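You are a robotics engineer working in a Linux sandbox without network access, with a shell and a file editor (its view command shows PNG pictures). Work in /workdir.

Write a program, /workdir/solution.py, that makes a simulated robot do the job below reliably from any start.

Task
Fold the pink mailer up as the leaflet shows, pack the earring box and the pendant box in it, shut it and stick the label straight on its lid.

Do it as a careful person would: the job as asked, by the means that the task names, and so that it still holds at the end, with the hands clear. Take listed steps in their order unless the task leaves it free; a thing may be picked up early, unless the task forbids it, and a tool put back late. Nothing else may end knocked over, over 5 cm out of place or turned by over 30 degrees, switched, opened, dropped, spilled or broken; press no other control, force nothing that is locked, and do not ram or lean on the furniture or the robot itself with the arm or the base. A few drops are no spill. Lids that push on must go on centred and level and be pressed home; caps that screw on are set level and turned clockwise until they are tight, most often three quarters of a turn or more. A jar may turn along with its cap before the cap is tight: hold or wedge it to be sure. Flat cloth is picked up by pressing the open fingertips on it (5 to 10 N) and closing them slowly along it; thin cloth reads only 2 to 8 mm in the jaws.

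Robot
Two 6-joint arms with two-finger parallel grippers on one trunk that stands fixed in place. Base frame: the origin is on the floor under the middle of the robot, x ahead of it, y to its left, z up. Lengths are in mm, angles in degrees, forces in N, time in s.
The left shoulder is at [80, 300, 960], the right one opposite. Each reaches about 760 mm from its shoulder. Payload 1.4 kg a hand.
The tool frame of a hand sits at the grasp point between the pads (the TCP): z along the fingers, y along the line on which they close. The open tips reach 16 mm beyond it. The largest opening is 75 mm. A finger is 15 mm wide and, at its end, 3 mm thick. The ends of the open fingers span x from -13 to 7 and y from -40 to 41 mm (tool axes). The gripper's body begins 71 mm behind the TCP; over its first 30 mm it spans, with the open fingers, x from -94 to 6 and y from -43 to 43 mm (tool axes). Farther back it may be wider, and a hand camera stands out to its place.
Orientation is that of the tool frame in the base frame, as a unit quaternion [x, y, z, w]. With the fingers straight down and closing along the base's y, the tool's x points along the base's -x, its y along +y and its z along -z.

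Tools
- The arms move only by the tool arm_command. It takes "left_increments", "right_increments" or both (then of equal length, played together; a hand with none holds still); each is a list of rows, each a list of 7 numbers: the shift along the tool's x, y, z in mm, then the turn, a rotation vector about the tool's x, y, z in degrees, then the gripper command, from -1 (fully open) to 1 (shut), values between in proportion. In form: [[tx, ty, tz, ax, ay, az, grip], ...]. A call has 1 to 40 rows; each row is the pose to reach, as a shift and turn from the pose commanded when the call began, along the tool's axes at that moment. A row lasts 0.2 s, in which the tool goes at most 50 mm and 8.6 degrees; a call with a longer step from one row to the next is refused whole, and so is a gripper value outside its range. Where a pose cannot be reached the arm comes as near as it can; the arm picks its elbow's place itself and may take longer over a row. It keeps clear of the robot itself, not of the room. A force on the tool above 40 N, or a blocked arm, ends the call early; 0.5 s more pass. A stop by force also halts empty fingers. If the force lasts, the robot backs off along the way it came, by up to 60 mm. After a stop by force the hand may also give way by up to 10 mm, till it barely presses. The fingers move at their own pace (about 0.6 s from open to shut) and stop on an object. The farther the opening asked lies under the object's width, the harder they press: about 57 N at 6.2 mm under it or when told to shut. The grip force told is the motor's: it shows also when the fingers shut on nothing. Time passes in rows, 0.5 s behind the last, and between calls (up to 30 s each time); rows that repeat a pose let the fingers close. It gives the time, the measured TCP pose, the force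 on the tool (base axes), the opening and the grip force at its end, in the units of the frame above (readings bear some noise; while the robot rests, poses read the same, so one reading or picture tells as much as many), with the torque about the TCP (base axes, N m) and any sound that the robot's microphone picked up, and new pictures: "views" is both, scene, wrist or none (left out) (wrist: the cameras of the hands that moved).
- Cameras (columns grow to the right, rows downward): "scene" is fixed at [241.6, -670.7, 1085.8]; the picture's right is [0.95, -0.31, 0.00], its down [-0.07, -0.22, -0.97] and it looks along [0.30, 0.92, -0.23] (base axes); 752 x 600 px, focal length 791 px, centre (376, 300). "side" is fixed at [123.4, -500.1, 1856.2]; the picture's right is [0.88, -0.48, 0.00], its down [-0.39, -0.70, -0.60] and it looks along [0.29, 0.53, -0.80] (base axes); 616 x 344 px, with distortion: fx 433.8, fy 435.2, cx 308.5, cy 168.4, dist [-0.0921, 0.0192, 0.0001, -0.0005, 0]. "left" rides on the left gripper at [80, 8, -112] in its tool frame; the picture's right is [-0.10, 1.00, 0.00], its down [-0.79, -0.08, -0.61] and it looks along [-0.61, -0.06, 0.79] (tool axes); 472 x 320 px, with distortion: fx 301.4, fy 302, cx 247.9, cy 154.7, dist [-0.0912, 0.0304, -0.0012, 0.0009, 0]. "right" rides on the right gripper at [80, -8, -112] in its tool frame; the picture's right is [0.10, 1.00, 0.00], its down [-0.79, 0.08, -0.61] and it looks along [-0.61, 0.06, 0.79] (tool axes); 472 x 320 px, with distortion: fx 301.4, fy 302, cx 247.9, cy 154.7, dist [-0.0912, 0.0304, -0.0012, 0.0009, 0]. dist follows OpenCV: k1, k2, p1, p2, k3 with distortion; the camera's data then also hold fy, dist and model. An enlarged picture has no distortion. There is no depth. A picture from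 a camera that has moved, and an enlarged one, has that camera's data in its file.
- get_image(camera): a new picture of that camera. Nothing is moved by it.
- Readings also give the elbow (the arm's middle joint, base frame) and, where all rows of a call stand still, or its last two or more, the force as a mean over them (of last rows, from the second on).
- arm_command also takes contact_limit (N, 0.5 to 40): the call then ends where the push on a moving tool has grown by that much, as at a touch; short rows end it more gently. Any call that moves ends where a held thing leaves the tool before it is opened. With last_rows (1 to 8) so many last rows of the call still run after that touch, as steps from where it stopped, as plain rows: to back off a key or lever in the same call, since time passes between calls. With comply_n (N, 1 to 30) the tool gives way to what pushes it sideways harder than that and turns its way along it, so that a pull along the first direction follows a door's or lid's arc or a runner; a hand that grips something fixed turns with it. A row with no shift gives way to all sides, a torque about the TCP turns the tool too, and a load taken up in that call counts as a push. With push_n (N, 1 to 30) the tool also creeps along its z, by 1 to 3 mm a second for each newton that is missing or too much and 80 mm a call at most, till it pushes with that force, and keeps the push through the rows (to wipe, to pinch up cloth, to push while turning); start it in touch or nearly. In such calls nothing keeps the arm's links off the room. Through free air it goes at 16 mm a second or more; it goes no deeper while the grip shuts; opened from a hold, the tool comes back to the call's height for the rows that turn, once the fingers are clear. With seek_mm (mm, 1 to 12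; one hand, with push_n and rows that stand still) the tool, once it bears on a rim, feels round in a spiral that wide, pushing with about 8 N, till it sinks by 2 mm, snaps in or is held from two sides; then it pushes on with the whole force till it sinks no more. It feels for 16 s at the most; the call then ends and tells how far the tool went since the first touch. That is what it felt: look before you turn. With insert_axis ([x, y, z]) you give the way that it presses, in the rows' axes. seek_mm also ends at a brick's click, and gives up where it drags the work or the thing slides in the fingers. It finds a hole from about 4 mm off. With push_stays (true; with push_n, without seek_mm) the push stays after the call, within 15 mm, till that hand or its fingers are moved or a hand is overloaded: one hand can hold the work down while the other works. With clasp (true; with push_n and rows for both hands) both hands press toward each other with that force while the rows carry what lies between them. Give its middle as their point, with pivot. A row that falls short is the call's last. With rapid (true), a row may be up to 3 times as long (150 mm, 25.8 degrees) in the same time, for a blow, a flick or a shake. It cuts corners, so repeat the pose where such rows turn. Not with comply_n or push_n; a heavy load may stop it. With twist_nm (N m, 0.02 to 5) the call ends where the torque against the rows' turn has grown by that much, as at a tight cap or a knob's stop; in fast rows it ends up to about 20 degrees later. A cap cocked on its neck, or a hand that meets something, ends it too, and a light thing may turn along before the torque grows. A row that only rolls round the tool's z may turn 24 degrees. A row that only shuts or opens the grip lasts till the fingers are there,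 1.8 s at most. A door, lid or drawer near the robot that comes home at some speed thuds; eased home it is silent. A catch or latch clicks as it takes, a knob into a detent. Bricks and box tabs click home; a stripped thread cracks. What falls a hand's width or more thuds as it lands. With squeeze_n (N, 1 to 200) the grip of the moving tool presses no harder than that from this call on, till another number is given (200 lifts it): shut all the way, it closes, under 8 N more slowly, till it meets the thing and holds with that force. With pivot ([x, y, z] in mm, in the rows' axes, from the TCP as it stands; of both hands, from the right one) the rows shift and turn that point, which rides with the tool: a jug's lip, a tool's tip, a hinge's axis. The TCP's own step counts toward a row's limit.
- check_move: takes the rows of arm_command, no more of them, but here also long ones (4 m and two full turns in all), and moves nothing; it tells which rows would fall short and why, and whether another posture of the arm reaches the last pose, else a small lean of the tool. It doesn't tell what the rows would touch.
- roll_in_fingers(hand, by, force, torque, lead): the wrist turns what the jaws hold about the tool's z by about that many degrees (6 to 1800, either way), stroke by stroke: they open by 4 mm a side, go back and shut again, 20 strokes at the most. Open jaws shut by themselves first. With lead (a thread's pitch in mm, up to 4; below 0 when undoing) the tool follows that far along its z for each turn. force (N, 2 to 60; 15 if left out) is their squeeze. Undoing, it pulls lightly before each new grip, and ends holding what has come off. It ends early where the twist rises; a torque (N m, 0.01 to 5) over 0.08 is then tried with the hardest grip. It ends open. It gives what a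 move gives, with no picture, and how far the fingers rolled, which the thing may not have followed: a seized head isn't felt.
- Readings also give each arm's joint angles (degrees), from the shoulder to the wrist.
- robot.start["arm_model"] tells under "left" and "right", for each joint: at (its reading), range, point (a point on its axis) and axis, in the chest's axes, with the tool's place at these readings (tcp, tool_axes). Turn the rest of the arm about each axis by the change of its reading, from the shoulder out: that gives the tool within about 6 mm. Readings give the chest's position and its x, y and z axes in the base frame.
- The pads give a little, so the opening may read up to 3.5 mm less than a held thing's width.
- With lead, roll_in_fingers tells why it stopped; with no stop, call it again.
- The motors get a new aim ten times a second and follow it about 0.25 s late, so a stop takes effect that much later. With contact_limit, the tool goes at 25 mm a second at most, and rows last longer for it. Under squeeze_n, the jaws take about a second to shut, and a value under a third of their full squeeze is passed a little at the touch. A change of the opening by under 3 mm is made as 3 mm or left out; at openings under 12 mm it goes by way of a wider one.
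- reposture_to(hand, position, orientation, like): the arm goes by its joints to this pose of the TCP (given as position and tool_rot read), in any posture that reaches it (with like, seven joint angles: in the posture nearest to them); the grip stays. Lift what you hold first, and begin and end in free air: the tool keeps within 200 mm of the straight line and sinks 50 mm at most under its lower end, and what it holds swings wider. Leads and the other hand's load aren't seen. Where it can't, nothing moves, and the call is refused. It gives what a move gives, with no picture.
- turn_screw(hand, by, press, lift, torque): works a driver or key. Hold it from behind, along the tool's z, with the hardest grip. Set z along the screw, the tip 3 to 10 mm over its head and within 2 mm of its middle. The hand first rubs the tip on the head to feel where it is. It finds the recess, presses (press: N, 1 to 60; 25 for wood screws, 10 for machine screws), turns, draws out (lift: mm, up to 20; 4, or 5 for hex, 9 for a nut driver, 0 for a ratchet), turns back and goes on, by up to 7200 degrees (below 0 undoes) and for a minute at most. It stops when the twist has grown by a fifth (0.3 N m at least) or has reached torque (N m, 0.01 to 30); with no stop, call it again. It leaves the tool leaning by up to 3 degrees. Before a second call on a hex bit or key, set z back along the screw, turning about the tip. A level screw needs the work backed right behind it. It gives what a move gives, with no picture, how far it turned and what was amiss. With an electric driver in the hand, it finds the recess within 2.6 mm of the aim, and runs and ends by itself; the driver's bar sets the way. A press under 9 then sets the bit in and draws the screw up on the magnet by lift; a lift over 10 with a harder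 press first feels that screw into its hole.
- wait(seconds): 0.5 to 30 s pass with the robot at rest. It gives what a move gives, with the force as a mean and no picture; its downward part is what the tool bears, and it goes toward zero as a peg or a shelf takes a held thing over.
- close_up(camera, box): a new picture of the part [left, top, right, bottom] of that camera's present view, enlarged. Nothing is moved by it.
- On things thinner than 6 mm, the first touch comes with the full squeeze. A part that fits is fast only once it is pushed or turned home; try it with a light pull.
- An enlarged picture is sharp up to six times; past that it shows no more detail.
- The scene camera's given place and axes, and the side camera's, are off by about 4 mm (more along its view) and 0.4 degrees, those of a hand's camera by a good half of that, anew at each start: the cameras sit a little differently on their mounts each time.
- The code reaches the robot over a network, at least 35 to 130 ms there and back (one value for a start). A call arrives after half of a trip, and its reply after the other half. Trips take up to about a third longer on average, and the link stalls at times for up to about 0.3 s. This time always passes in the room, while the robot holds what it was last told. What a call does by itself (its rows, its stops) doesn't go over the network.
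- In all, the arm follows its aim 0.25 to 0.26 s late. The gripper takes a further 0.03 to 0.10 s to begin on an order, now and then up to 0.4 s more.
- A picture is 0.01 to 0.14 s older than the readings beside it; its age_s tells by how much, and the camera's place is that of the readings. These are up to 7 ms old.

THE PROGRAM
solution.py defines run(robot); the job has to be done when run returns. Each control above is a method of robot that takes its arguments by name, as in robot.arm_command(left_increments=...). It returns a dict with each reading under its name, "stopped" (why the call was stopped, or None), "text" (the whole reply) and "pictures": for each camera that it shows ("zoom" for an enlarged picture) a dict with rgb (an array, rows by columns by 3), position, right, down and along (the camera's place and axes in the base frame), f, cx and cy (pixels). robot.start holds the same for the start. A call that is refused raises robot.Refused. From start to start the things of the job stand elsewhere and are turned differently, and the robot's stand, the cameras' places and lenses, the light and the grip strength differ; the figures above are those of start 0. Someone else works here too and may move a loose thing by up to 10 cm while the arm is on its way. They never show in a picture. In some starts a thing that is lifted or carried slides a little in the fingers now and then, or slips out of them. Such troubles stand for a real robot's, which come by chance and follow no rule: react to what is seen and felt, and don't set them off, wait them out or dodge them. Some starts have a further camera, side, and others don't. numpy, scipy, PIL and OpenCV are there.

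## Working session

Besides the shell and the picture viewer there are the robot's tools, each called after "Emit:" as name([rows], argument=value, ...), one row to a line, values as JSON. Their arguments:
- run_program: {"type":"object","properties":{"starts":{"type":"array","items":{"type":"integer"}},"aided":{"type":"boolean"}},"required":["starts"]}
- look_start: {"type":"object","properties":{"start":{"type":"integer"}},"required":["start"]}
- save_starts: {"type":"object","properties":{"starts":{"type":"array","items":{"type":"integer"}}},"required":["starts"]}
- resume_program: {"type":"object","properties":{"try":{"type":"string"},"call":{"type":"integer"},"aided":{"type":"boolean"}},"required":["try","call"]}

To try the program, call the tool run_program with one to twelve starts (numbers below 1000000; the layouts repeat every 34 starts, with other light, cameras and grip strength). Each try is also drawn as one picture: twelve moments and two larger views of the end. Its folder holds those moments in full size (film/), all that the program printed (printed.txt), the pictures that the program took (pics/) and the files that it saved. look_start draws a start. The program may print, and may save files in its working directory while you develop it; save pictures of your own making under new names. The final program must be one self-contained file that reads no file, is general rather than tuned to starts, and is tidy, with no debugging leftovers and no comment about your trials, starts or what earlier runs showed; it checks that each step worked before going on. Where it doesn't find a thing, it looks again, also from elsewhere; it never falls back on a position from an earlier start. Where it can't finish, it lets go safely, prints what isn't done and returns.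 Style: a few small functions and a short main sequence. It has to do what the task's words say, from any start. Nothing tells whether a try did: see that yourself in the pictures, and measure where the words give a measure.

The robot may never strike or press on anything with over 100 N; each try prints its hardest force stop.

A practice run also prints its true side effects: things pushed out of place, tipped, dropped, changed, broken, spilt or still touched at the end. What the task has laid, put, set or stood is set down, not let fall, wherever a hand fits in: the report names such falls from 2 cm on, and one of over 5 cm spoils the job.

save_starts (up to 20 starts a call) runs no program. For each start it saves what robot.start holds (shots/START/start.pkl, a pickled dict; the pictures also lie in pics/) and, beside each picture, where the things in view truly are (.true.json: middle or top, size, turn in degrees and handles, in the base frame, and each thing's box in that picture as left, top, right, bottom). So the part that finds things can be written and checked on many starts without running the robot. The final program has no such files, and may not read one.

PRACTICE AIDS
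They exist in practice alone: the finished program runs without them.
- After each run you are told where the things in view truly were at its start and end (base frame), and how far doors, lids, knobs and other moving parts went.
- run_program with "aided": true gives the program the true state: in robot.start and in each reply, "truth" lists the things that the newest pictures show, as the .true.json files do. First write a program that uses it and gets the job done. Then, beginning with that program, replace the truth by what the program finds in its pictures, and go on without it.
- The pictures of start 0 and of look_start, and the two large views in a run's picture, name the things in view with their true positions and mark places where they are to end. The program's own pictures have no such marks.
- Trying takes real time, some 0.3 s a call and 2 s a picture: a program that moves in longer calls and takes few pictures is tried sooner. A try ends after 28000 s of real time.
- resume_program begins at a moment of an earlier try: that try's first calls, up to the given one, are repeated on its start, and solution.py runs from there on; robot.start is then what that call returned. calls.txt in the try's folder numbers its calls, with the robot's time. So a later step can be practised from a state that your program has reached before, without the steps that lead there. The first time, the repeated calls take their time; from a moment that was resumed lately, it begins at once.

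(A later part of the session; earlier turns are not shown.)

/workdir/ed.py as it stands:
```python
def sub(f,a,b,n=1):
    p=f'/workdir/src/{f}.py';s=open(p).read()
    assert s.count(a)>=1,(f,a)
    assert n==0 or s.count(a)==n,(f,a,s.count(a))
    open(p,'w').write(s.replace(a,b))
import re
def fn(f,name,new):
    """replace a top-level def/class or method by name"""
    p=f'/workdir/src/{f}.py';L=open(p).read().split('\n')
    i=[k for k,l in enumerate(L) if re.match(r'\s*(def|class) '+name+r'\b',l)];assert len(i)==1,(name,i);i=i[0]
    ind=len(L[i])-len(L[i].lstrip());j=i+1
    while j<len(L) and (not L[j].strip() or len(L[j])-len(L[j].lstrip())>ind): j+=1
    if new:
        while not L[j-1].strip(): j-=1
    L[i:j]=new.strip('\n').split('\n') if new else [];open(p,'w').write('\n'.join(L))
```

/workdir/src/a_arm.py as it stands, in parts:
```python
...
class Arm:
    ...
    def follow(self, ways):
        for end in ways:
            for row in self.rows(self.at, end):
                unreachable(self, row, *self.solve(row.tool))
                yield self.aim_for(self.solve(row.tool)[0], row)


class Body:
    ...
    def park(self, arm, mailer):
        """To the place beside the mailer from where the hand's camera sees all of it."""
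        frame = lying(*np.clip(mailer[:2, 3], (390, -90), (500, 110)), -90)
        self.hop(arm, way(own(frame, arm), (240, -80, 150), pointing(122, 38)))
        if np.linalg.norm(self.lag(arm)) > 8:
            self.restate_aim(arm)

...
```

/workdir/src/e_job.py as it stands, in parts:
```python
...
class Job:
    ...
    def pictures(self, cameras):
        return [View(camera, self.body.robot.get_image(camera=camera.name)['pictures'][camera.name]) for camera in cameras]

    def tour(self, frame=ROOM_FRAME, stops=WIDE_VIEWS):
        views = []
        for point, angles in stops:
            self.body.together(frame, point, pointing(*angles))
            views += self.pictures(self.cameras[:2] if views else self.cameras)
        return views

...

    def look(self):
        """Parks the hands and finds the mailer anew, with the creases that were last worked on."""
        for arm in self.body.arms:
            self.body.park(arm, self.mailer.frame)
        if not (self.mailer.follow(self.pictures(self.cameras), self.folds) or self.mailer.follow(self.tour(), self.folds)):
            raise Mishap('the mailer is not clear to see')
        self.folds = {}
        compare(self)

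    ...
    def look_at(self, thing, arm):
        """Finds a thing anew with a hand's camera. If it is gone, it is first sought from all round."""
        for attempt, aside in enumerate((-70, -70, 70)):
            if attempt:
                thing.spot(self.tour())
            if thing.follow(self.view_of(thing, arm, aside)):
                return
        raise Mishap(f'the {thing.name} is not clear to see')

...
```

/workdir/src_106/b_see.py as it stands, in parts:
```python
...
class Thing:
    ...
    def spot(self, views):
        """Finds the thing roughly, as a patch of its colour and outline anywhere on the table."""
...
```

```bash
cd /workdir && cat src/d_plan.py; cat mc.py; cat src/dev2.py | head -120
```

```text
ORIGIN = lying(0, 0, 0)
FINGER_BALLS = [(x, side * y, z, r, side) for side in (1, -1) for x, y, z, r in ((1, 0, 11, 5), (-4, 3, -22, 10), (-30, 3, -25, 10))]
HAND_BALLS = np.array(FINGER_BALLS + [(x, y, -72, 27, 0) for x in (-20, -72) for y in (20, -20)]
                      + [(88, 0, -122, 16, 0), (45, 0, -124, 10, 0), (-44, 0, -125, 32, 0), (*WRIST, 33, 0)])
RADII = np.r_[HAND_BALLS[:, 3], 32, 32, 32, 38, 33]
GUARD = np.array([189, 0, 865])  # the robot halts a command that takes a ball's middle behind and below this
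GIVE = 2.5  # mm by which the command lies beyond the arm for each newton of push


class Rehearsal(Body):
    """Stands in for the body, and notes where an action takes each hand and which waypoints fall together."""

    def __init__(self, body, action, *arguments):
        self.left, self.right = self.arms = [copy(arm) for arm in body.arms]
        self.ways, self.busy, self.meetings = {arm: [] for arm in self.arms}, set(), []
        self.result = action(self, *arguments)

    def go(self, arm, *ways, **options):
        self.busy.add(arm)
        for arm.at in ways:
            self.ways[arm].append(arm.at)
            if len(self.busy) == 2:
                self.meetings.append([len(noted) - 1 for noted in self.ways.values()])

    def hop(self, arm, end, height=110):
        self.go(arm, *[arm.at.above(height)] * (arm in self.busy), end.above(height), end)

    def park(self, arm, mailer):
        self.go(arm, arm.at.above(110))
        self.busy.discard(arm)

    def lag(self, arm):
        return np.zeros(3)

    def heard_click(self):
        return True

    def wait(self, *arguments):
        pass

    feel = expect = wait
    note = wait


def shortfall(room, wanted):
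    return (1 - room / wanted).clip(0) ** 2


def motions(places):
    """The motions that take a thing from the origin to places (x, y, yaw)."""
    return np.array([lying(*place, -TABLE) for place in places])


def clearance(left, right, meetings):
    """The least room between the two arms, fingers aside, over the pairs of waypoints that fall together."""
    bulky = slice(len(FINGER_BALLS), None)
    a, b = (balls[:, index, bulky] for balls, index in zip((left, right), np.transpose(meetings)))
    squares = (a * a).sum(-1)[..., None] + (b * b).sum(-1)[..., None, :] - 2 * a @ b.swapaxes(2, 3)
    return (np.sqrt(squares.min(1)) - RADII[bulky] - RADII[bulky, None]).min((1, 2))


def opened(mask, shape):
    return cv2.morphologyEx(np.uint8(mask), cv2.MORPH_OPEN, np.ones(shape)) > 0


def look_up(grid, points):
    cells = np.rint((points - GRID[0, 0])[..., :grid.ndim] / CELL).astype(int)
    return grid[tuple(np.moveaxis(cells.clip(0, np.subtract(grid.shape, 1)), -1, 0))]


class Room:
    """The table's front edge and how high the things on the table stand."""

    def __init__(self, views, mailer, boxes, label):
        rough, x = share(views, 'plain') < 0.45, GRID[:, :1, 0]
        self.edge = x[(rough[:, 40:-40].mean(1, keepdims=True) > 0.7) & (x < mailer.frame[0, 3])].max(initial=0) - CELL
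        rough &= (off_blank(mailer.frame, GRID) > 12) & (x > self.edge + 15)
        for thing, margin in [(box, 18) for box in boxes] + [(label, 35)]:
            rough &= outside(thing.faces[:1] + np.multiply.outer([[0], [margin]], X), GRID) > margin
        behind_boards = np.maximum.accumulate(opened(ndimage.maximum_filter1d(rough & (x > self.edge + 100), 5, 0, origin=2), (1, 25)), 0).cumsum(0)
        self.heights = np.max([18 * rough, 90 * opened(rough, (10, 10)), (2.2 * CELL * behind_boards).clip(0, 220),
                               66 * (outside(label.faces, GRID) < 10), 125 * (GRID[..., 0] < 168)], 0)
        self.furnish(boxes)

    def furnish(self, boxes):
        """Reckons the distance to the nearest obstacle, along the table and through the air."""
        heights = np.max([self.heights] + [22 * (outside(box.faces[:1], GRID) < 4) for box in boxes], 0)
        self.ground = CELL * signed_distance((heights > 0) & (GRID[..., 0] > self.edge) | (GRID[..., 0] < self.edge - 50)) + 4
        heights, self.air = np.maximum(heights, 2.5 * (GRID[..., 0] < self.edge)), np.inf
        for height in np.unique(heights)[1:]:
            beside, over = np.float32(CELL * signed_distance(heights >= height))[..., None], np.float32(np.arange(0, 280, CELL) - height)
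            self.air = np.minimum(self.air, np.hypot(beside.clip(0), over.clip(0)) + np.maximum(beside, over).clip(max=0) + 4)

    def crowding(self, thing, moves):
        """How much a thing would crowd its neighbours or the table's edge after each motion; from 1 on it touches."""
        shape = thing.shape()
        points = rim_points(shape, 12) * (1, 1, 0)
        points = points[np.unique(points // 12, axis=0, return_index=True)[1]]
        points = points[outside(shape[:1] if thing.size else shape, points * 1.03) > 0]
        rim, floor = ((moves[:, :3, :3] @ p.T + moves[:, :3, 3:]).swapaxes(1, 2) for p in (points, shape[0]))
        return shortfall(look_up(self.ground, rim).min(1), 12) + shortfall(floor[..., 0].min(1) - self.edge + 35, 50)

    def strain(self, rehearsal, moves):
        """How near an action comes, after each motion, to joint limits, obstacles and the other arm; from 1 on it fails."""
        strain, bulks = np.zeros(len(moves)), []
        for arm, ways in rehearsal.ways.items():
            if ways:
                joints, margin = arm.solve(moves[:, None] @ np.array([w.tool for w in ways]))
                hands = np.array([apply(w.tool, HAND_BALLS[:, :3] + np.outer(HAND_BALLS[:, 4], Y) * w.opening / 2) for w in ways])
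                balls = np.concatenate([hands @ moves[:, None, :3, :3].swapaxes(2, 3) + moves[:, None, None, :3, 3], arm.forearm(joints)], 2)
                strain += shortfall(margin.min(1) - 1, 5) + shortfall((look_up(self.air, balls) - RADII).min((1, 2)), 14)
                x, _, z = np.moveaxis(balls - apply(arm.base, GUARD), -1, 0)
                strain += shortfall((x + 2 * z.clip(0)).min((1, 2)), 22)
                WHY.append((arm.name[0], margin.min(1), (look_up(self.air, balls) - RADII).min((1, 2)), (x + 2 * z.clip(0)).min((1, 2))))
                pushes = np.array([w.push for w in ways]) @ moves[:, :3, :3].swapaxes(1, 2)
                bulks.append((balls, balls + GIVE * pushes[:, :, None]))
        if rehearsal.meetings:
            truly, as_commanded = (clearance(*pair, rehearsal.meetings) for pair in zip(*bulks))
            strain += shortfall(np.minimum(truly, as_commanded), 30)
            WHY.append(('a', truly, as_commanded))
        return strain


def handles(mailer):
    """The ways to grip the mailer at the origin, as side of the hand and waypoint: by a locked wall or else by a back ear."""
    def standing(name):
        return [(side, ORIGIN @ np.diag([side, 1, 1, 1])) for side in (1, -1) if mailer.angles.get((name, side), 0) > 60]
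    return ([(side, grip) for side, frame in standing('wall') for grip in (on_side_wall(frame, 45), on_side_wall(frame, 30), on_front_wall(frame))]
            or [(side, on_back_ear(frame, 0, (22 + facing * (pitch - 20) / 3, 10), pointing(90 * facing, pitch), 46))
                for (_, frame), side, facing, pitch in product(standing('back ear'), (1, -1), (1, -1), (20, 42))])


def take(body, side, grip):
    pinch(body, body.pair(side)[0], grip)


class Routes:
    """The places to which the mailer can be slid over the table, with changes of grip."""

    def __init__(self, body, room, mailer):
        here, self.handles = place_of(mailer.frame), handles(mailer)
        askew = round(((90 - here[2]) % 360 - 180) / 5)
        cells = np.array(list(product(range(-16, 17), range(-24, 25), range(min(0, askew - 8), max(0, askew + 8) + 1))))
        places = here + cells * (15, 15, 5)
        near = (abs(places[:, :2] - (435, 30)) < np.maximum((150, 200), abs(here[:2] - (435, 30)) + 20)).all(1)
        crowding = room.crowding(mailer, motions(places[near]))
        free = crowding < max(0.8, room.crowding(mailer, motions([here]))[0] + 0.3)
        cells, places, crowding = cells[near][free], places[near][free], crowding[free]
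        moves = motions(places)
        strains = np.array([room.strain(Rehearsal(body, take, *handle), moves) for handle in self.handles])
        self.handle, node = np.nonzero(strains < 0.8)
        cells, self.places, toll = cells[node], places[node], 1 + 20 * (strains + crowding)[self.handle, node]
        a, b = cKDTree(np.c_[cells, 1.25 * np.eye(len(strains))[self.handle]]).query_pairs(1.8, output_type='ndarray').T
        lengths = np.linalg.norm(cells[a] - cells[b], axis=1) + 12 * (self.handle[a] != self.handle[b])
        graph = sparse.csr_matrix((lengths * (toll[a] + toll[b]) / 2, (a, b)), (len(node),) * 2)
        self.costs, self.previous, _ = dijkstra(graph, False, np.flatnonzero(~cells.any(1)), return_predecessors=True, min_only=True)
        self.costs += 2 * abs(cells[:, 2] - askew) + abs(self.places[:, 1]) / 12
        order = np.argsort(self.costs)
        goals = order[np.unique(node[order], return_index=True)[1]]
        self.goals = thinned(goals[np.isfinite(self.costs[goals]) & (abs(cells[goals, 2] - askew) <= 8)], 1000)

    def first_leg(self, goal):
        """The grip with which the route to a goal begins, and the places that it goes through in that grip."""
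        route = [goal]
        while self.previous[route[0]] >= 0:
            route.insert(0, self.previous[route[0]])
        handle = self.handle[route[0]]
        return self.handles[handle], self.places[list(takewhile(lambda node: self.handle[node] == handle, route))]
"""least commanded clearance arm-arm / arm-platform per step"""
import sys,glob,re,pickle,numpy as np,tr,collections
g0=tr.module()
NAMES=['f']*6+['b1','b2','b3','b4','cam','stalk','neck','wrist','fa4','fa6','fa8','fa10','motor']
def balls(g,a,j):
    T=a.forward(j)
    return np.vstack([g.apply(T,g.HAND_BALLS[:,:3]+np.outer(g.HAND_BALLS[:,4],g.Y)*a.at.opening/2),a.forearm(j)])
R=collections.defaultdict(dict);P=collections.defaultdict(dict)
for d in sorted(sum([glob.glob(f'runs/{a}*') for a in sys.argv[1:]],[])):
    try: N=open(d+'/notes.txt').read()
    except OSError: continue
    S=[(int(a),b,c) for a,b,c in re.findall(r'(?m)^(\d+) ((?:crease|stand|fold|roll the|pack|shut the|stick)[a-z ]+) ([\d.]+ \[.*?\])',N)]
    g0.TRUTH.clear()
    for g,job,l in tr.replay(d[5:],g0):
        s=[x for x in S if x[0]<l['n']]
        if not s or l['call']!='arm_command': continue
        s=s[-1];A,B=(g.apply(g.inverse(a.base),balls(g,a,a.aim)) for a in job.body.arms);A2,B2=(balls(g,a,a.goal) for a in job.body.arms)
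        D,D2=((np.linalg.norm(a[:,None]-b,axis=-1)-g.RADII-g.RADII[:,None])[6:,6:] for a,b in((A,B),(A2,B2)));i,j=np.unravel_index(D.argmin(),D.shape)
        k=(d[5:],s[0]);R[s[1]][k]=min(R[s[1]].get(k,(999,)),(round(D.min()),round(D2.min()),NAMES[i+6],NAMES[j+6],l['n'],round(g.place_of(g.true_frame())[2]),s[2]))
        C=np.vstack([A,B]);p=(np.hypot((C[:,0]-160).clip(0),(C[:,2]-860).clip(0))-np.r_[g.RADII,g.RADII]).min();P[s[1]][k]=min(P[s[1]].get(k,999),round(p))
for s,v in R.items():
    print(s,len(v),'arms',sorted(x[0] for x in v.values())[:9],'platform',sorted(P[s].values())[:9])
    for k,x in sorted(v.items(),key=lambda kv:kv[1])[:3]:
        if x[0]<22: print('    ',k[0],*x)


import pickle,base64,zlib,time,sys
np.set_printoptions(precision=2,suppress=True,linewidth=200)
LOG=[];TRUTH={};WHY=[];JOB=[];CHECK={};GAUGE=[];LAST={};DRY=False;OUT=[]
class Spy:
    def __init__(s,r):
        s.r=r;s.start=r.start;s.Refused=r.Refused;s.n=CALL0;s.note('start',{},r.start)
    def note(s,name,kw,r):
        for t in r.get('truth',[]): TRUTH[t['name'].replace('pink mailer ','')]=t
        LOG.append(dict(r,call=name,kw=kw,n=s.n,state=[[np.asarray(x).tolist() for x in(a.aim,a.trend,a.goal,a.offsets,a.at.point,a.at.R,a.at.opening,a.at.tip,a.at.push,a.base)] for j in JOB for a in j.body.arms]))
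        for k in r:
            if 'out of reach' in k: note(f'SHORT {k[:5]} {r[k]}')
            if not k.startswith(('left_','right_','chest','time_s','text','stopped','pictures','truth','taken','arm_model','stops so','left hand out','right hand out','left joints','right joints')) and 'times;' not in k: note(f'!! {k} {r[k]}')
    def __getattr__(s,name):
        def f(**kw):
            r=getattr(s.r,name)(**kw);s.n+=1;s.note(name,kw,r);return r
        return f
SHORT={'front wall':('F','front'),'back wall':('B','back'),'lid':('Lid','lid'),'tuck flap':('Tk','tuck')}
for w,sd in(('left',-1),('right',1)):
    for a,b,c in(('front ear','FE','front ear'),('back ear','BE','back ear'),('outer wall','O','wall'),('wall top','T','rim'),('inner wall','I','lining'),('lid wing','W','wing')): SHORT[f'{w} {a}']=(w[0]+b,(c,sd))
def true_frame(n='pink mailer'):
    m=TRUTH[n];F=lying(*m['centre'][:2],m['yaw']);return GAUGE[0]@F if GAUGE else F
def tuck_truth(arm):
    if DRY or 'tuck flap' not in TRUTH or 'lid' not in TRUTH: return np.eye(4)
    return own(true_frame(),arm)@pose((0,51,.75),turn(X,TRUTH.get('back wall',{'now':90})['now']-90))@pose((0,0,58.4),turn(X,TRUTH['lid']['now']))@pose((0,0,99.6),turn(X,TRUTH['tuck flap']['now']))
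def brief():
    now={s:f"{TRUTH[n]['now']:.0f}" for n,(s,_) in SHORT.items() if n in TRUTH and abs(TRUTH[n]['now']-float(LAST.get(s,0)))>2.5}
    if 'pink mailer' in TRUTH and GAUGE and (p:=place_of(true_frame())) is not None and abs(p-LAST.get('p',0)).max()>2.5: LAST['p']=p;now['M']='%.0f,%.0f,%.0f'%tuple(p)
    LAST.update(now);return ' '.join(k+v for k,v in now.items())
def note(text,frame=None,arm=None):
    if text=='SNAP': JOB[0].pictures(JOB[0].cameras)
    OUT.append(f"{LOG[-1]['n']} {text} {'' if arm is None else apply(np.linalg.inv(frame),arm.fingertip).round(1)} {brief()}")
    if DRY: sys.stdout.write(OUT[-1]+'\n')
    elif 'FH' in globals(): open('notes.txt','a').write(OUT[-1]+'\n')
print=note
Body.note=lambda s,*a:DRY or note(*a)
def compare(job):
    if DRY: return
    if 'pink mailer' not in TRUTH: return note(f"at {place_of(job.mailer.frame).round()} "+' '.join(f"{s}{job.mailer.seen[c]:.0f}" for s,c in SHORT.values() if c in job.mailer.seen))
    e=place_of(inverse(true_frame())@job.mailer.frame)
    if 'label' in TRUTH and abs((p:=place_of(inverse(true_frame()@LABEL_PLACE)@true_frame('label')))[:2]).max()<70: note(f"label {p.round(1)} z{TRUTH['label']['centre'][2]}")
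    note(f"err {e.round(1)} "+' '.join(f"{s}~{job.mailer.seen.get(c,0):.0f}/{TRUTH[n]['now']:.0f}" for n,(s,c) in SHORT.items() if n in TRUTH and s[1:] not in('T','I') and abs(job.mailer.seen.get(c,0)-TRUTH[n]['now'])>(25 if 'E' in s else 7)))
def unreachable(arm,end,joints,miss):
    if miss<1 and 'unreach' not in OUT[-1]: note(f'unreachable {arm.name} {end.point.round()} {joints.round()} {miss:.0f}')
def state(job):
    return dict(cams=[(c.error,c.grey,c.gripper) for c in job.cameras],things=[(t.frame,dict(t.angles)) for t in[job.mailer,job.label]+job.boxes],names=[b.name for b in job.boxes],room=(job.room.edge,np.uint8(job.room.heights)),gauge=list(GAUGE))
def restore(job,s):
    for a,x in zip(job.body.arms,s['arms']):
        x=[np.array(v) for v in x];a.aim,a.trend,a.goal,a.offsets=x[:4];a.at=Way(x[4],x[5],float(x[6]),x[7],x[8]);a.base=x[9]
    for c,x in zip(job.cameras,s['cams']): c.error,c.grey,c.gripper=x
    job.boxes=[b for b in job.boxes if b.name in s.get('names',b.name)]
    for t,x in zip([job.mailer,job.label]+job.boxes,s['things']): t.frame,t.angles=x
    job.room=Room.__new__(Room);job.room.edge,job.room.heights=s['room'];job.room.furnish(job.boxes);job.stand=job.label.frame;GAUGE[:]=s['gauge']
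def run(robot):
    import faulthandler;global FH;FH=open('fault.txt','w');faulthandler.enable(FH)
    robot=Spy(robot);job=Job(robot);JOB[:]=[job];boxes=list(job.boxes);k=-1;note('go')
    try:
        if STATE:
            s=pickle.loads(zlib.decompress(base64.b64decode(STATE)));restore(job,s);k=s['step'];job.mailer.frame=true_frame() if s['stale'] else job.mailer.frame
        else:
            job.insist('survey',job.survey)
            if 'pink mailer' in TRUTH: GAUGE[:]=[job.mailer.frame@inverse(true_frame())]
        if k<0 and STOP>=0: CHECK[robot.n]=dict(state(job),step=-1);clear_table(job);k=0
        if 'trial' in globals() or STOP<0: return STOP<0 or trial(job)
        left,job.boxes=job.boxes,boxes;steps=plan_steps(job);job.boxes=left
        for k in range(k,min(STOP,len(steps))):
            CHECK[robot.n]=dict(state(job),step=k);WHY.clear();job.insist(steps[k].name,job.do,steps[k:])
        note('DONE')
    except Mishap as m: note(f'GAVE UP {m}')
    finally:
        if not DRY:
            pickle.dump(LOG,open('log.pkl','wb'));pickle.dump(CHECK,open('check.pkl','wb'));open('notes.txt','w').write('\n'.join(OUT)+'\n');sys.stdout.write(OUT[-1]+'\n')
```

```bash
cd /workdir && python tr.py 110_start74 272 313 | cut -c1-200; ls tries 2>/dev/null | tail -3; ls -d */ | head -30; cat pv.py
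```

```text
272 get  
273 get  
274 arm l[  1.4 -36.  100.5] want[ -0. -35. 100.] w0.0 g39.7 f[0. 1. 2.]  
275 get  
276 arm l[-241.5  -38.6  151.7] want[-243.  -39.  150.] w0.0 g39.1 f[1. 3. 1.]  
277 arm l[-371.6  141.1   80.6] want[-373.  142.   80.] w0.0 g39.1 f[-0.  0.  2.]  
278 get  
279 arm l[-301.1  178.8   35.2] want[-303.  179.   35.] w72.8 g0.2 f[-1. -0.  3.]  
280 arm l[-301.1  174.4    0.3] want[-303.  179.    3.] w29.8 g0.8 f[-0. -2.  5.]  
281 arm l[-300.7  176.8    1.2] want[-303.  179.    3.] w41.5 g0.0 f[-1. -0.  2.]  
282 arm l[-301.2  162.4   58.6] want[-304.  163.   58.] w41.5 g0.1 f[-0.  4. -2.]  
283 arm l[-440.1  -41.6  199. ] want[-441.  -40.  200.] w0.0 g39.2 f[ 1.  1. -3.]  
284 arm r[238.8 -61.1 149.6] want[238. -61. 150.] w30.1 g0.0 f[ 0.  0. -1.]  
285 arm r[247.1 -76.2 174.1] want[247. -77. 174.] w30.1 g0.1 f[-1. -1. -2.]  
286 arm r[418.7 -78.9 199.9] want[418. -79. 200.] w0.0 g39.5 f[-2. -3. -2.]  
287 arm l[-243.1  -38.   151.9] want[-243.  -39.  150.] w0.0 g38.9 f[-0.  3.  1.]  
288 arm r[237.3 -60.4 151.2] want[237. -61. 150.] w0.0 g39.3 f[1. 3. 1.]  
289 get  
290 get  
291 get  
292 arm l[-373.4  134.    80.1] want[-375.  135.   80.] w0.0 g39.3 f[1. 0. 1.]  
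293 get  
294 arm l[-391.9  -73.1  249.8] want[-393.  -72.  250.] w0.0 g38.9 f[ 0. -0. -2.] r[ 365.9 -107.3  250.5] want[ 367. -107.  250.] w0.0 g39.6 f[-2. -3. -2.]  
295 get  
296 get  
297 get  
298 arm l[-336.8   54.9  261.2] want[-337.   55.  260.] w0.0 g39.3 f[-0. -6. -4.] r[323.1  25.5 261.9] want[323.  25. 260.] w0.0 g39.8 f[ 1. -6. -4.]  
299 get  
300 get  
301 arm l[-135.7   45.1  260.7] want[-137.   46.  260.] w0.0 g39.1 f[-3. -4. -3.] r[123.9  33.8 261.1] want[123.  35. 260.] w0.0 g39.2 f[ 3. -6. -4.]  
302 get  
303 get  
304 arm l[-162.2  -81.8  198.4] want[-163.  -83.  200.] w0.0 g39.6 f[1. 4. 0.] r[136.6 -94.9 200.2] want[137. -96. 200.] w0.0 g39.3 f[-2.  5.  2.]  
305 get  
306 get  
307 arm l[-300.5   92.9   79.8] want[-302.   93.   80.] w0.0 g39.4 f[0. 0. 3.]  
308 get  
309 arm l[-227.1  125.4   36. ] want[-228.  125.   35.] w75.0 g0.0 f[0. 1. 1.]  
310 arm l[-227.3  123.6    1.6] want[-228.  125.    3.] w48.4 g23.4 f[-2. -3.  2.]  
311 arm l[-225.9  126.3   40.5] want[-228.  125.   42.] w48.4 g23.5 f[-0.  1. -3.]  
312 arm l[-189.9  -11.7   87.3] want[-190.  -12.   88.] w48.4 g23.6 f[ 2.  3. -1.]  
313 arm l[-29.9 -10.6  87. ] want[-22.   4.  73.] w48.4 g24.0 f[-5. -2. -1.]  
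old/
pics/
runs/
shots/
src/
src_106/
start0/
v/
"""python pv.py RUN n n n : montage of pictures by call number"""
import pickle,cv2,numpy as np,sys
L=pickle.load(open(f'/workdir/runs/{sys.argv[1]}/log.pkl','rb'));N=[int(x) for x in sys.argv[2:]]
I=[]
for l in L:
    if l['n'] in N:
        for k,p in l.get('pictures',{}).items():
            im=np.ascontiguousarray(p['rgb']);im=cv2.resize(im,(472,320)) if k!='scene' else cv2.resize(im[140:600,20:698],(472,320));cv2.putText(im,str(l['n']),(4,16),0,.6,(255,255,0),2);I.append(im)
I+=[0*I[0]]*(-len(I)%3)
cv2.imwrite('/workdir/v/a.png',np.vstack([np.hstack(I[i:i+3]) for i in range(0,len(I),3)])[...,::-1])
```

```bash
cd /workdir && python - <<'EOF'
from ed import *
sub('e_job','''    def look(self):
        """Parks the hands and finds the mailer anew, with the creases that were last worked on."""
        for arm in self.body.arms:
            self.body.park(arm, self.mailer.frame)
        if not (self.mailer.follow(self.pictures(self.cameras), self.folds) or self.mailer.follow(self.tour(), self.folds)):
''','''    def park(self):
        for arm in self.body.arms:
            self.body.park(arm, self.mailer.frame)

    def look_round(self):
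        views = self.tour()
        self.park()
        return views

    def look(self):
        """Parks the hands and finds the mailer anew, with the creases that were last worked on."""
        self.park()
        if not (self.mailer.follow(self.pictures(self.cameras), self.folds) or self.mailer.follow(self.look_round(), self.folds)):
''')
sub('e_job','thing.spot(self.tour())','thing.spot(self.look_round())')
EOF
python ns.py 110 90:340:490 | cut -c1-260
```

```text
== 110_start90 347 room here 7.42 best 0.00 of 1000 | 347 slide right [436. -7. -93.] [436. -7. -83.] | M439,-9,-83 | 359 shut the lid 0.00 [-1] | 363 (6, 60) [0.9 0.6 33.5] Lid9 Tk53 | 364 (16, 76) [1. 1.2 36.2] Lid16 Tk74 | 365 (20, 96) [2.6 1.8 44.9] Tk102 
```

```bash
cd /workdir && awk '$1>=310 && $1<=490' runs/110_start90/notes.txt | cut -c1-200; cat lid.py
```

```text
314 fit pink 600 19  rW91
314 err [ 0.3  0.3 -0.7]   
314 fold a lid wing 0.00 [-1]  
320 flat 4.5  lW172 M435,-9,-92
329 fit pink 600 18  lW91
329 err [ 0.1 -1.1  0.2]   
329 fold the tuck flap 0.00 [-1]  
336 tuck bent  B86 Lid-35 Tk100
347 fit pink 600 33  B90 Lid-2 Tk50
347 err [-0.6 -0.5  0. ]   
347 room here 7.42 best 0.00 of 1000  
347 slide right [436.  -7. -93.] [436.  -7. -83.]  
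359 fit pink 600 25  M439,-9,-83
359 err [ 0.3 -0.1 -0.2]   
359 shut the lid 0.00 [-1]  
363 (6, 60) [ 0.9  0.6 33.5] Lid9 Tk53
364 (16, 76) [ 1.   1.2 36.2] Lid16 Tk74
365 (20, 96) [ 2.6  1.8 44.9] Tk102
366 (23, 109) [ 2.8  2.3 45.7] Tk118
367 held 1.5  Tk124 M438,-15,-82
368 (38, 111) [ 6.8  2.1 49.1] Lid25
369 (49, 114) [ 6.8  3.7 46.2] Lid35 Tk128 rW88
372 (72, 114) [13.7  2.9 31.6] Lid68 M438,-19,-77
373 tucked  Lid88 Tk92
374 shut  Lid91 Tk88
382 fit pink 600 160  
382 err [ 0.5 -0.9 -0.1] Lid~-24/91 Tk~71/88  
382 shut the lid: the pictures do not show it done  
393 fit pink 600 99  
393 err [ 0.3 -0.6 -0.1] Lid~-53/91  
393 shut the lid 0.00 [-1]  
397 (6, 60) [   1.6  -54.9 -117.3] 
398 (16, 76) [  3.  -34.8 -92.8] 
399 (20, 96) [  4.3 -31.6 -71. ] 
400 (23, 109) [  7.5 -31.6 -56.9] 
401 held 0.8  M443,-16,-76
402 (38, 111) [ 11.1 -12.1 -34.9] 
403 (49, 114) [ 13.7  -2.4 -19. ] 
406 (72, 114) [21.7  5.3  8.6] M446,-22,-75
407 tucked  
408 shut  
416 fit pink 600 136  
416 err [ 0.4 -0.2  0.3] Lid~-43/92  
416 shut the lid: the pictures do not show it done  
427 fit pink 600 116  
427 err [ 0.1 -0.8  0.1] Lid~-53/92  
427 shut the lid 0.00 [-1]  
431 (6, 60) [   1.3  -53.6 -116.7] 
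432 (16, 76) [  3.9 -33.6 -92.8] 
433 (20, 96) [  6.5 -31.  -71. ] 
434 (23, 109) [  9.8 -29.9 -54.9] 
435 held 0.8  M449,-20,-74
436 (38, 111) [ 11.6 -11.4 -35.8] 
437 (49, 114) [ 15.1  -2.9 -17.9] 
440 (72, 114) [24.8  4.3  9.4] M453,-29,-71
441 tucked  
442 shut  
450 fit pink 600 120  
450 err [ 1.  -0.4 -0.6] Lid~-54/92  
450 shut the lid: the pictures do not show it done  
461 fit pink 600 112  
461 err [ 0.6 -0.7 -0.5] Lid~-57/92  
461 shut the lid 0.00 [-1]  
465 (6, 60) [   2.6  -53.  -116.7] 
466 (16, 76) [  4.3 -32.7 -92.7] 
467 (20, 96) [  9.2 -29.9 -68.5] 
468 (23, 109) [ 10.  -31.3 -53.9] 
469 held 0.8  M456,-27,-71
470 (38, 111) [ 13.7 -11.4 -33.3] 
471 (49, 114) [ 15.5  -4.5 -17.1] 
474 (72, 114) [15.6  7.4  9.7] M462,-25,-69
475 tucked  
476 shut  
484 fit pink 600 76  
484 err [ 0.6 -0.4 -0.5]   
484 stick the label on 0.00 []  
486 fit labe 186 0  
"""python lid.py RUN... : per stage of the first shut_lid: errors of both fingertips"""
import sys,tr,re,numpy as np,glob
g=tr.module()
for d in [x[5:] for a in sys.argv[1:] for x in sorted(glob.glob(f'runs/{a}*'))]:
    N=[int(l.split()[0]) for l in open(f'runs/{d}/notes.txt') if re.match(r'\d+ (\((2[3-9]|[3-9]\d), |tucked)',l)][:5]
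    if not N: continue
    o=[]
    for g,job,l in tr.replay(d,g):
        if l['n'] in N:
            a=[a for a in job.body.arms if a.name+'_increments' in l['kw']][0];F=g.inverse(job.mailer.frame);rear=a.at.tip*(1,-1,1)
            e=[(g.apply(F@a.pose,t)-g.apply(F@a.at.tool,t))[1:] for t in(a.at.tip,rear)];m=g.apply(F,g.true_frame()[:3,3])[1]
            o.append('f%3.0f%4.0f r%3.0f%4.0f m%2.0f L%2.0f T%3.0f'%(*e[0],*e[1],m,g.TRUTH['lid']['now'],g.TRUTH['tuck flap']['now']))
    print(d[:3],d[9:].ljust(2),a.name[0],' | '.join(o))
```

```bash
cd /workdir && python pv.py 110_start90 380 381 382 482 483 484; cat src/b_see.py
```

```text
def mirrored(half):
    return half + [(-u, v) for u, v in reversed(half)]


def cut_blank():
    """The panels by name: the panel each hangs on, the direction and distance of its crease, and its corners when flat."""
    panels = {'floor': (None, Y, 0, mirrored([(80.8, -51), (80.8, 51)])),
              'front': ('floor', -Y, 51, mirrored([(78.4, -108.3), (78.4, -51)])),
              'back': ('floor', Y, 51, mirrored([(78.4, 51), (78.4, 109.4)])),
              'lid': ('back', Y, 109.4, mirrored([(72.5, 109.4), (72.5, 209)])),
              'tuck': ('lid', Y, 209, mirrored([(68.8, 209), (68.8, 246), (62, 258), (50, 263)]))}
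    ear = [(78.4, 51), (121, 51), (125.5, 57), (125.5, 92), (100, 107), (78.4, 108)]
    for side in (1, -1):
        for name, parent, corners in (
                ('wall', 'floor', [(80.8, -51.8), (138.8, -51.8), (138.8, 51.8), (80.8, 51.8)]),
                ('rim', ('wall', side), [(138.8, -49), (143.6, -49), (143.6, 49), (138.8, 49)]),
                ('lining', ('rim', side), [(143.6, -48.8), (200.3, -46), (200.3, 46), (143.6, 48.8)]),
                ('front ear', 'front', [(u, -v) for u, v in ear]),
                ('back ear', 'back', ear),
                ('wing', 'lid', [(72.5, 110), (90, 115.8), (108, 133.3), (122.6, 154.3), (122.6, 187.5), (72.5, 205)])):
            panels[name, side] = parent, side * X, corners[0][0], [(side * u, v) for u, v in corners]
    return panels


PANELS = cut_blank()


def folded(angles):
    """The panels' corners in the mailer's frame, with its creases at these angles. A wall's rim and lining turn as far as the wall."""
    frames, faces = {None: pose(0.75 * Z)}, []
    angles = {**angles, **{(name, side): angles.get(('wall', side), 0) for name in ('rim', 'lining') for side in (1, -1)}}
    for name, (parent, out, distance, corners) in PANELS.items():
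        frames[name] = frames[parent] @ pose(distance * out, turn(np.cross(out, Z), angles.get(name, 0))) @ pose(-distance * out)
        faces.append(apply(frames[name], np.c_[(corners + corners[-1:] * 4)[:8], np.zeros(8)]))
    return np.array(faces)


def cuboid(width, length, height):
    square = np.array([(1, -1, 0), (1, 1, 0), (-1, 1, 0), (-1, -1, 0)]) * (width / 2, length / 2, 0)
    sides = [[a, b, b + height * Z, a + height * Z] for a, b in zip(square, np.roll(square, 1, 0))]
    return np.array([square + height * Z] + sides * (height > 0))


def rim_points(faces, count):
    return np.linspace(faces, np.roll(faces, 1, 1), count, endpoint=False).reshape(-1, 3)


def outside(polygons, points):
    """How far points lie outside the nearest of some convex polygons."""
    corners = polygons[..., 0] + 1j * polygons[..., 1]
    edges = np.roll(corners, 1, 1) - corners
    offsets = ((points[..., 0] + 1j * points[..., 1])[..., None, None] - corners) * np.exp(-1j * np.angle(edges))
    beyond = offsets.imag * np.copysign(abs(edges), (corners.conj() * edges).imag.sum(1, keepdims=True)) < 0
    return (abs(offsets - offsets.real.clip(0, abs(edges))).min(-1) * np.where(beyond.any(-1), 1, -1)).min(-1)


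def signed_distance(mask):
    return np.where(mask, 0.5 - ndimage.distance_transform_edt(mask), ndimage.distance_transform_edt(~mask) - 0.5)


def sample(image, pixels):
    return ndimage.map_coordinates(image, np.moveaxis(pixels, -1, 0)[::-1], order=1, mode='nearest', output=float)


def painted(shape, polygons):
    image = np.zeros(shape, np.uint8)
    for polygon in polygons:
        cv2.fillConvexPoly(image, cv2.convexHull(np.int32(np.clip(polygon, -9000, 9000) * 16)), 1, shift=4)
    return image > 0


BLANK_MAP = ndimage.gaussian_filter(signed_distance(painted((1600, 1600), [2 * f[:, :2] + 800 for f in folded({})])), 1) / 2


def off_blank(frame, points):
    """How far points lie outside the flat blank."""
    return sample(BLANK_MAP, 2 * apply(inverse(frame), points)[..., :2] + 800)


def grown(mask, pixels):
    return cv2.dilate(np.uint8(mask), cv2.getStructuringElement(cv2.MORPH_ELLIPSE, (2 * pixels + 1,) * 2)) > 0


def patches(mask):
    return [contour[:, 0] for contour in cv2.findContours(np.uint8(mask), cv2.RETR_EXTERNAL, cv2.CHAIN_APPROX_NONE)[0]]


def filled(mask):
    """The mask without holes, and without the notches that print leaves in a convex patch."""
    return ndimage.binary_fill_holes(mask) | painted(mask.shape, [
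        patch for patch in patches(mask) if cv2.contourArea(patch) > 0.85 * cv2.contourArea(cv2.convexHull(patch))])


def border(mask, least):
    """The pixels round the patches of a mask that have at least this area, moved out to its very edge."""
    pixels = np.vstack([np.zeros((0, 2), int)] + [patch for patch in patches(mask) if cv2.contourArea(patch) > least])
    pixels = pixels[((pixels > 1) & (pixels < np.subtract(mask.shape[::-1], 2))).all(1)]
    inward = np.stack([cv2.Sobel(np.float32(mask), -1, *axis, ksize=5)[pixels[:, 1], pixels[:, 0]] for axis in ((1, 0), (0, 1))], -1)
    return pixels - 0.15 * unit(inward + 1e-6)


def thinned(points, most):
    return points[np.linspace(0, len(points) - 1, min(most, len(points)), dtype=int)]


@dataclass(eq=False)
class Camera:
    """A camera: the arm that it rides on, how far it is off its given place, how it shows the table and where the gripper."""
    name: str
    arm: Arm = None
    error: np.ndarray = field(default_factory=lambda: np.zeros(6))
    grey: np.ndarray = None
    gripper: np.ndarray = None


class View:
    """One picture and the geometry of its camera."""

    def __init__(self, camera, picture):
        self.camera = camera
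        self.rgb = cv2.GaussianBlur(np.float32(picture['rgb']), (0, 0), 0.8)
        self.shape = self.rgb.shape[:2]
        self.lens = np.array([[picture['f'], 0, picture['cx']], [0, picture.get('fy', picture['f']), picture['cy']], [0, 0, 1]])
        self.distortion = np.array(picture.get('dist', np.zeros(5)), float)
        self.given = pose(picture['position'], Rotation.from_matrix(np.transpose([picture[k] for k in ('right', 'down', 'along')])).as_matrix())
        if arm := camera.arm:
            self.links, self.given = arm.links, inverse(arm.forward(arm.joints)) @ arm.base @ self.given
        self.locate()

    def locate(self):
        self.place = self.given @ nudge(self.camera.error)
        if arm := self.camera.arm:
            self.place = arm.forward(self.links + arm.offsets) @ self.place

    def pixels(self, points):
        x, y, z = np.moveaxis(apply(inverse(self.place), points), -1, 0)
        x, y = x / np.maximum(z, 5), y / np.maximum(z, 5)
        k1, k2, p1, p2, _ = self.distortion
        r = np.minimum(x * x + y * y, 1.5)
        stretch = 1 + k1 * r + k2 * r * r + 2 * p1 * np.clip(y, -1, 1) + 2 * p2 * np.clip(x, -1, 1)
        return np.stack([x * stretch + p2 * r, y * stretch + p1 * r], -1) * self.lens.diagonal()[:2] + self.lens[:2, 2]

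    def rays(self, pixels):
        return np.c_[cv2.undistortPoints(pixels[:, None].astype(float), self.lens, self.distortion)[:, 0], np.ones(len(pixels))]

    def ground(self, rays, height):
        rays = rays @ self.place[:3, :3].T
        return self.place[:3, 3] + rays * ((TABLE + height - self.place[2, 3]) / np.minimum(rays[:, 2:], -0.01))

    def at(self, image, points):
        """What an image of this view holds at a grid of points; 0 outside the picture."""
        return cv2.remap(np.float32(image), np.float32(self.pixels(points)), None, cv2.INTER_LINEAR)

    @property
    def tones(self):
        return np.moveaxis(self.rgb / self.camera.grey, -1, 0)

    @cached_property
    def pink(self):
        r, g, b = self.tones
        return (r - g > 0.05 + 0.1 * g) & (b > 0.88 * g) & (b - g < 0.55 * (r - g))

    @cached_property
    def purple(self):
        r, g, b = self.tones
        return (b - g > 0.05 + 0.2 * g) & (r > g) & (b > r)

    @cached_property
    def dark(self):
        return (self.tones.max(0) < 0.55) & ~self.pink & ~self.purple

    @cached_property
    def lightness(self):
        """How light each pixel is against its wider surroundings."""
        light = self.rgb.min(-1)
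        return light / cv2.medianBlur(np.uint8(np.where(self.dark, np.median(light[~self.dark]), light)), 151).clip(1)

    @cached_property
    def white(self):
        return self.lightness > 1.15

    @cached_property
    def black(self):
        black = self.dark & (self.lightness < 0.5) & ~self.camera.gripper
        return black & ndimage.binary_opening(ndimage.binary_fill_holes(black), iterations=2)

    @cached_property
    def plain(self):
        smooth = cv2.GaussianBlur(np.log(self.rgb + 10), (0, 0), 1)
        return (cv2.morphologyEx(smooth, cv2.MORPH_GRADIENT, np.ones((5, 5))).max(-1) < 0.12) & ~self.dark


CELL = 5
GRID = np.stack(np.meshgrid(np.arange(0, 950, CELL), np.arange(-650, 650, CELL), TABLE, indexing='ij'), -1)[:, :, 0]


def learn_camera(camera, views):
    views = [view for view in views if view.camera is camera]
    colours = np.vstack([view.at(view.rgb, GRID[80:125, 60:210]).reshape(-1, 3) for view in views])
    colours = colours[np.ptp(colours, axis=1) < 0.17 * colours.max(1)]
    camera.grey = np.median(colours[colours[:, 1] > 0.65 * np.percentile(colours[:, 1], 85)], axis=0)
    camera.gripper = grown(np.mean([view.dark for view in views], axis=0) > 0.75, 5) & bool(camera.arm)


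def share(views, colour, height=0):
    """For each cell at this height over the table, the share of the hands' views in which it has a colour."""
    points, views = GRID + height * Z, [view for view in views if view.camera.arm]
    weights = [view.at(~view.camera.gripper, points) * (unit(view.place[:3, 3] - points)[..., 2] - 0.25).clip(0) for view in views]
    return sum(weight * view.at(getattr(view, colour), points) for view, weight in zip(views, weights)) / (sum(weights) + 0.02)


class Sighting:
    """The outline of a thing's colour in one view, within reach of where its faces are thought to be."""

    def __init__(self, view, colour, faces, reach):
        self.view = view
        self.scale = np.linalg.norm(faces[0, 0] - view.place[:3, 3]) / view.lens[0, 0]
        mask = ndimage.binary_fill_holes(view.pink) if colour == 'pink' else filled(getattr(view, colour))
        hidden = view.camera.gripper | (view.purple & ~mask)
        if colour == 'pink':
            hidden |= ndimage.binary_opening(view.dark, iterations=2)
        hidden[[0, -1]] = hidden[:, [0, -1]] = True
        self.distances = signed_distance(mask | grown(hidden, 3)).clip(0)
        pixels = border(mask, 400 / self.scale ** 2)
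        near = outside(view.pixels(faces), pixels) * self.scale < reach
        self.pixels = thinned(pixels[near & (sample(grown(hidden, 5), pixels) == 0)], 200)

    def misses(self, faces):
        return self.scale * np.r_[outside(self.view.pixels(faces), self.pixels), sample(self.distances, self.view.pixels(rim_points(faces, 3)))]


@dataclass(eq=False)
class Thing:
    """A box of a size or, with no size, the mailer with its creases at angles."""
    name: str
    colour: str
    size: tuple = None
    height: float = 0
    frame: np.ndarray = None
    angles: dict = field(default_factory=dict)
    seen: dict = field(default_factory=dict)

    def shape(self, angles=()):
        return cuboid(*self.size) if self.size else folded({**self.angles, **dict(angles)})

    @property
    def faces(self):
        return apply(self.frame, self.shape())

    def spot(self, views):
        """Finds the thing roughly, as a patch of its colour and outline anywhere on the table."""
        shape = self.shape()
        reach = int(abs(shape).max() / CELL) + 10
        points = CELL * (np.indices((2 * reach + 1,) * 2).transpose(1, 2, 0) - reach)
        off = outside(shape[:1] if self.size else shape, points)
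        flower = (np.linalg.norm(points, axis=-1) < 9) & (self.colour == 'black')
        pattern = np.float32((2.0 * (off < 1) - (off < 18) - 4 * flower) / (off < 1).sum())
        evidence, yaws = np.float32(share(views, self.colour, self.height + shape[0, 0, 2])), range(0, 360, 6)
        scores = np.array([cv2.filter2D(evidence, -1, ndimage.rotate(pattern, yaw, reshape=False, order=1)) for yaw in yaws])
        k, i, j = np.unravel_index(scores.argmax(), scores.shape)
        note(f'spot {self.name} {scores.max():.2f}')
        if scores.max() < 0.25:
            raise Mishap(f'the {self.name} is not in sight')
        self.frame = lying(*GRID[i, j, :2], yaws[k], self.height)

    def search(self, views):
        """Finds the thing roughly within a hand's width of where it was."""
        sightings, shape = [Sighting(view, self.colour, self.faces, 130) for view in views], self.shape()
        shifts = range(-110, 111, 20)
        self.frame = min((self.frame @ nudge((x, y, 0, 0, 0, yaw)) for x, y, yaw in product(shifts, shifts, range(-30, 31, 15))),
                         key=lambda frame: sum(abs(s.misses(apply(frame, shape))).clip(0, 30).sum() for s in sightings))

    def fit(self, views, folds=()):
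        """Fits place and creases to the outlines, if it can. The creases in folds may have gone to those angles."""
        folds = dict(folds)
        creases = list({**self.angles, **folds})
        spread = np.array([10, 10, 5] + [25 if crease in folds else 5 for crease in creases])

        def faces(x):
            return apply(lying(*x[:3], self.height), self.shape(zip(creases, x[3:])))

        def misses(x):
            now = faces(x)
            return [sighting.misses(now) for sighting in sightings]

        def refine(guess):
            change = 0.0 * spread
            for scale in (6, 1.5):
                result = least_squares(lambda d: np.r_[softened(np.concatenate(misses(guess + d * spread)), scale), 2 * d],
                                       change, max_nfev=15, ftol=1e-4)
                change = result.x
            return result.cost + abs(guess - after).max() / 3, list(guess + change * spread)
        before, after = (np.r_[place_of(self.frame), [{**self.angles, **new}.get(crease, 0) for crease in creases]] for new in ({}, folds))
        guesses = np.linspace(after, before, 3 if folds else 1)
        sightings = [Sighting(view, self.colour, np.vstack([faces(guess) for guess in guesses]), 10 if self.size else 25) for view in views]
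        x = min(map(refine, guesses))[1]
        found = sum(len(sighting.pixels) for sighting in sightings) > 100 + 3 * np.sum(abs(np.concatenate(misses(x))) > 4.5)
        note(f'fit {self.name[:4]} {sum(len(sighting.pixels) for sighting in sightings)} {np.sum(abs(np.concatenate(misses(x))) > 4.5)}')
        if found:
            self.frame, self.seen = lying(*x[:3], self.height), dict(zip(creases, x[3:]))
            self.angles.update({crease: angle if angle and self.seen[crease] / angle > 0.75 else self.seen[crease] for crease, angle in folds.items()})
        return found

    def follow(self, views, folds=()):
        if self.fit(views, folds):
            return True
        self.search(views)
        return self.fit(views, folds)


def calibrate(views, blank):
    """Fits the joints' offsets, the cameras' errors and the blank's place to the blank's outline in all views.

    Gives that place and the share of the outline that it explains."""
    edges, blank_spot = {}, pose(blank[:3, 3])
    for view in views:
        pixels = border(view.pink, 1500)
        pixels = pixels[sample(grown(~grown(~view.dark & ~view.purple, 2), 7), pixels) == 0]
        if len(pixels) > 50:
            edges[view] = view.rays(thinned(pixels, 130))
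    cameras = list(dict.fromkeys(view.camera for view in views))
    arms = [camera.arm for camera in cameras if camera.arm]
    spread = np.array([(0.7, 0.7, 0.7, 4, 2, 4), (14, 7, 4, 0.3, 1, 0)] * len(arms)
                      + [np.multiply((3, 3, 6, 0.4, 0.4, 0.4), 0.55 if camera.arm else 1) for camera in cameras])

    def misses(x):
        rows = iter(x[3:].reshape(-1, 6) * spread)
        for arm in arms:
            arm.offsets, arm.base = next(rows), blank_spot @ nudge(next(rows)) @ inverse(blank_spot)
        for camera in cameras:
            camera.error = next(rows)
        for view in views:
            view.locate()
        return off_blank(lying(*x[:3]), np.vstack([view.ground(rays, 1.2) for view, rays in edges.items()]))
    x = np.r_[place_of(blank), np.zeros(spread.size)]
    first = abs(misses(x)) < 60
    for scale in (12, 4, 1):
        near = abs(misses(x)) < 4 * scale
        x = least_squares(lambda x: np.r_[softened(misses(x)[near], scale), 2.5 * scale ** 0.5 * x[3:]], x, max_nfev=25, ftol=1e-5).x
    note(f'calibrated {np.mean(abs(misses(x)[first]) < 2.5):.2f}')
    return lying(*x[:3]), np.mean(abs(misses(x)[first]) < 2.5)


def softened(misses, scale):
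    """Misses whose squares grow ever more slowly beyond scale."""
    return np.sign(misses) * scale * np.sqrt(np.log1p((misses / scale) ** 2))
```

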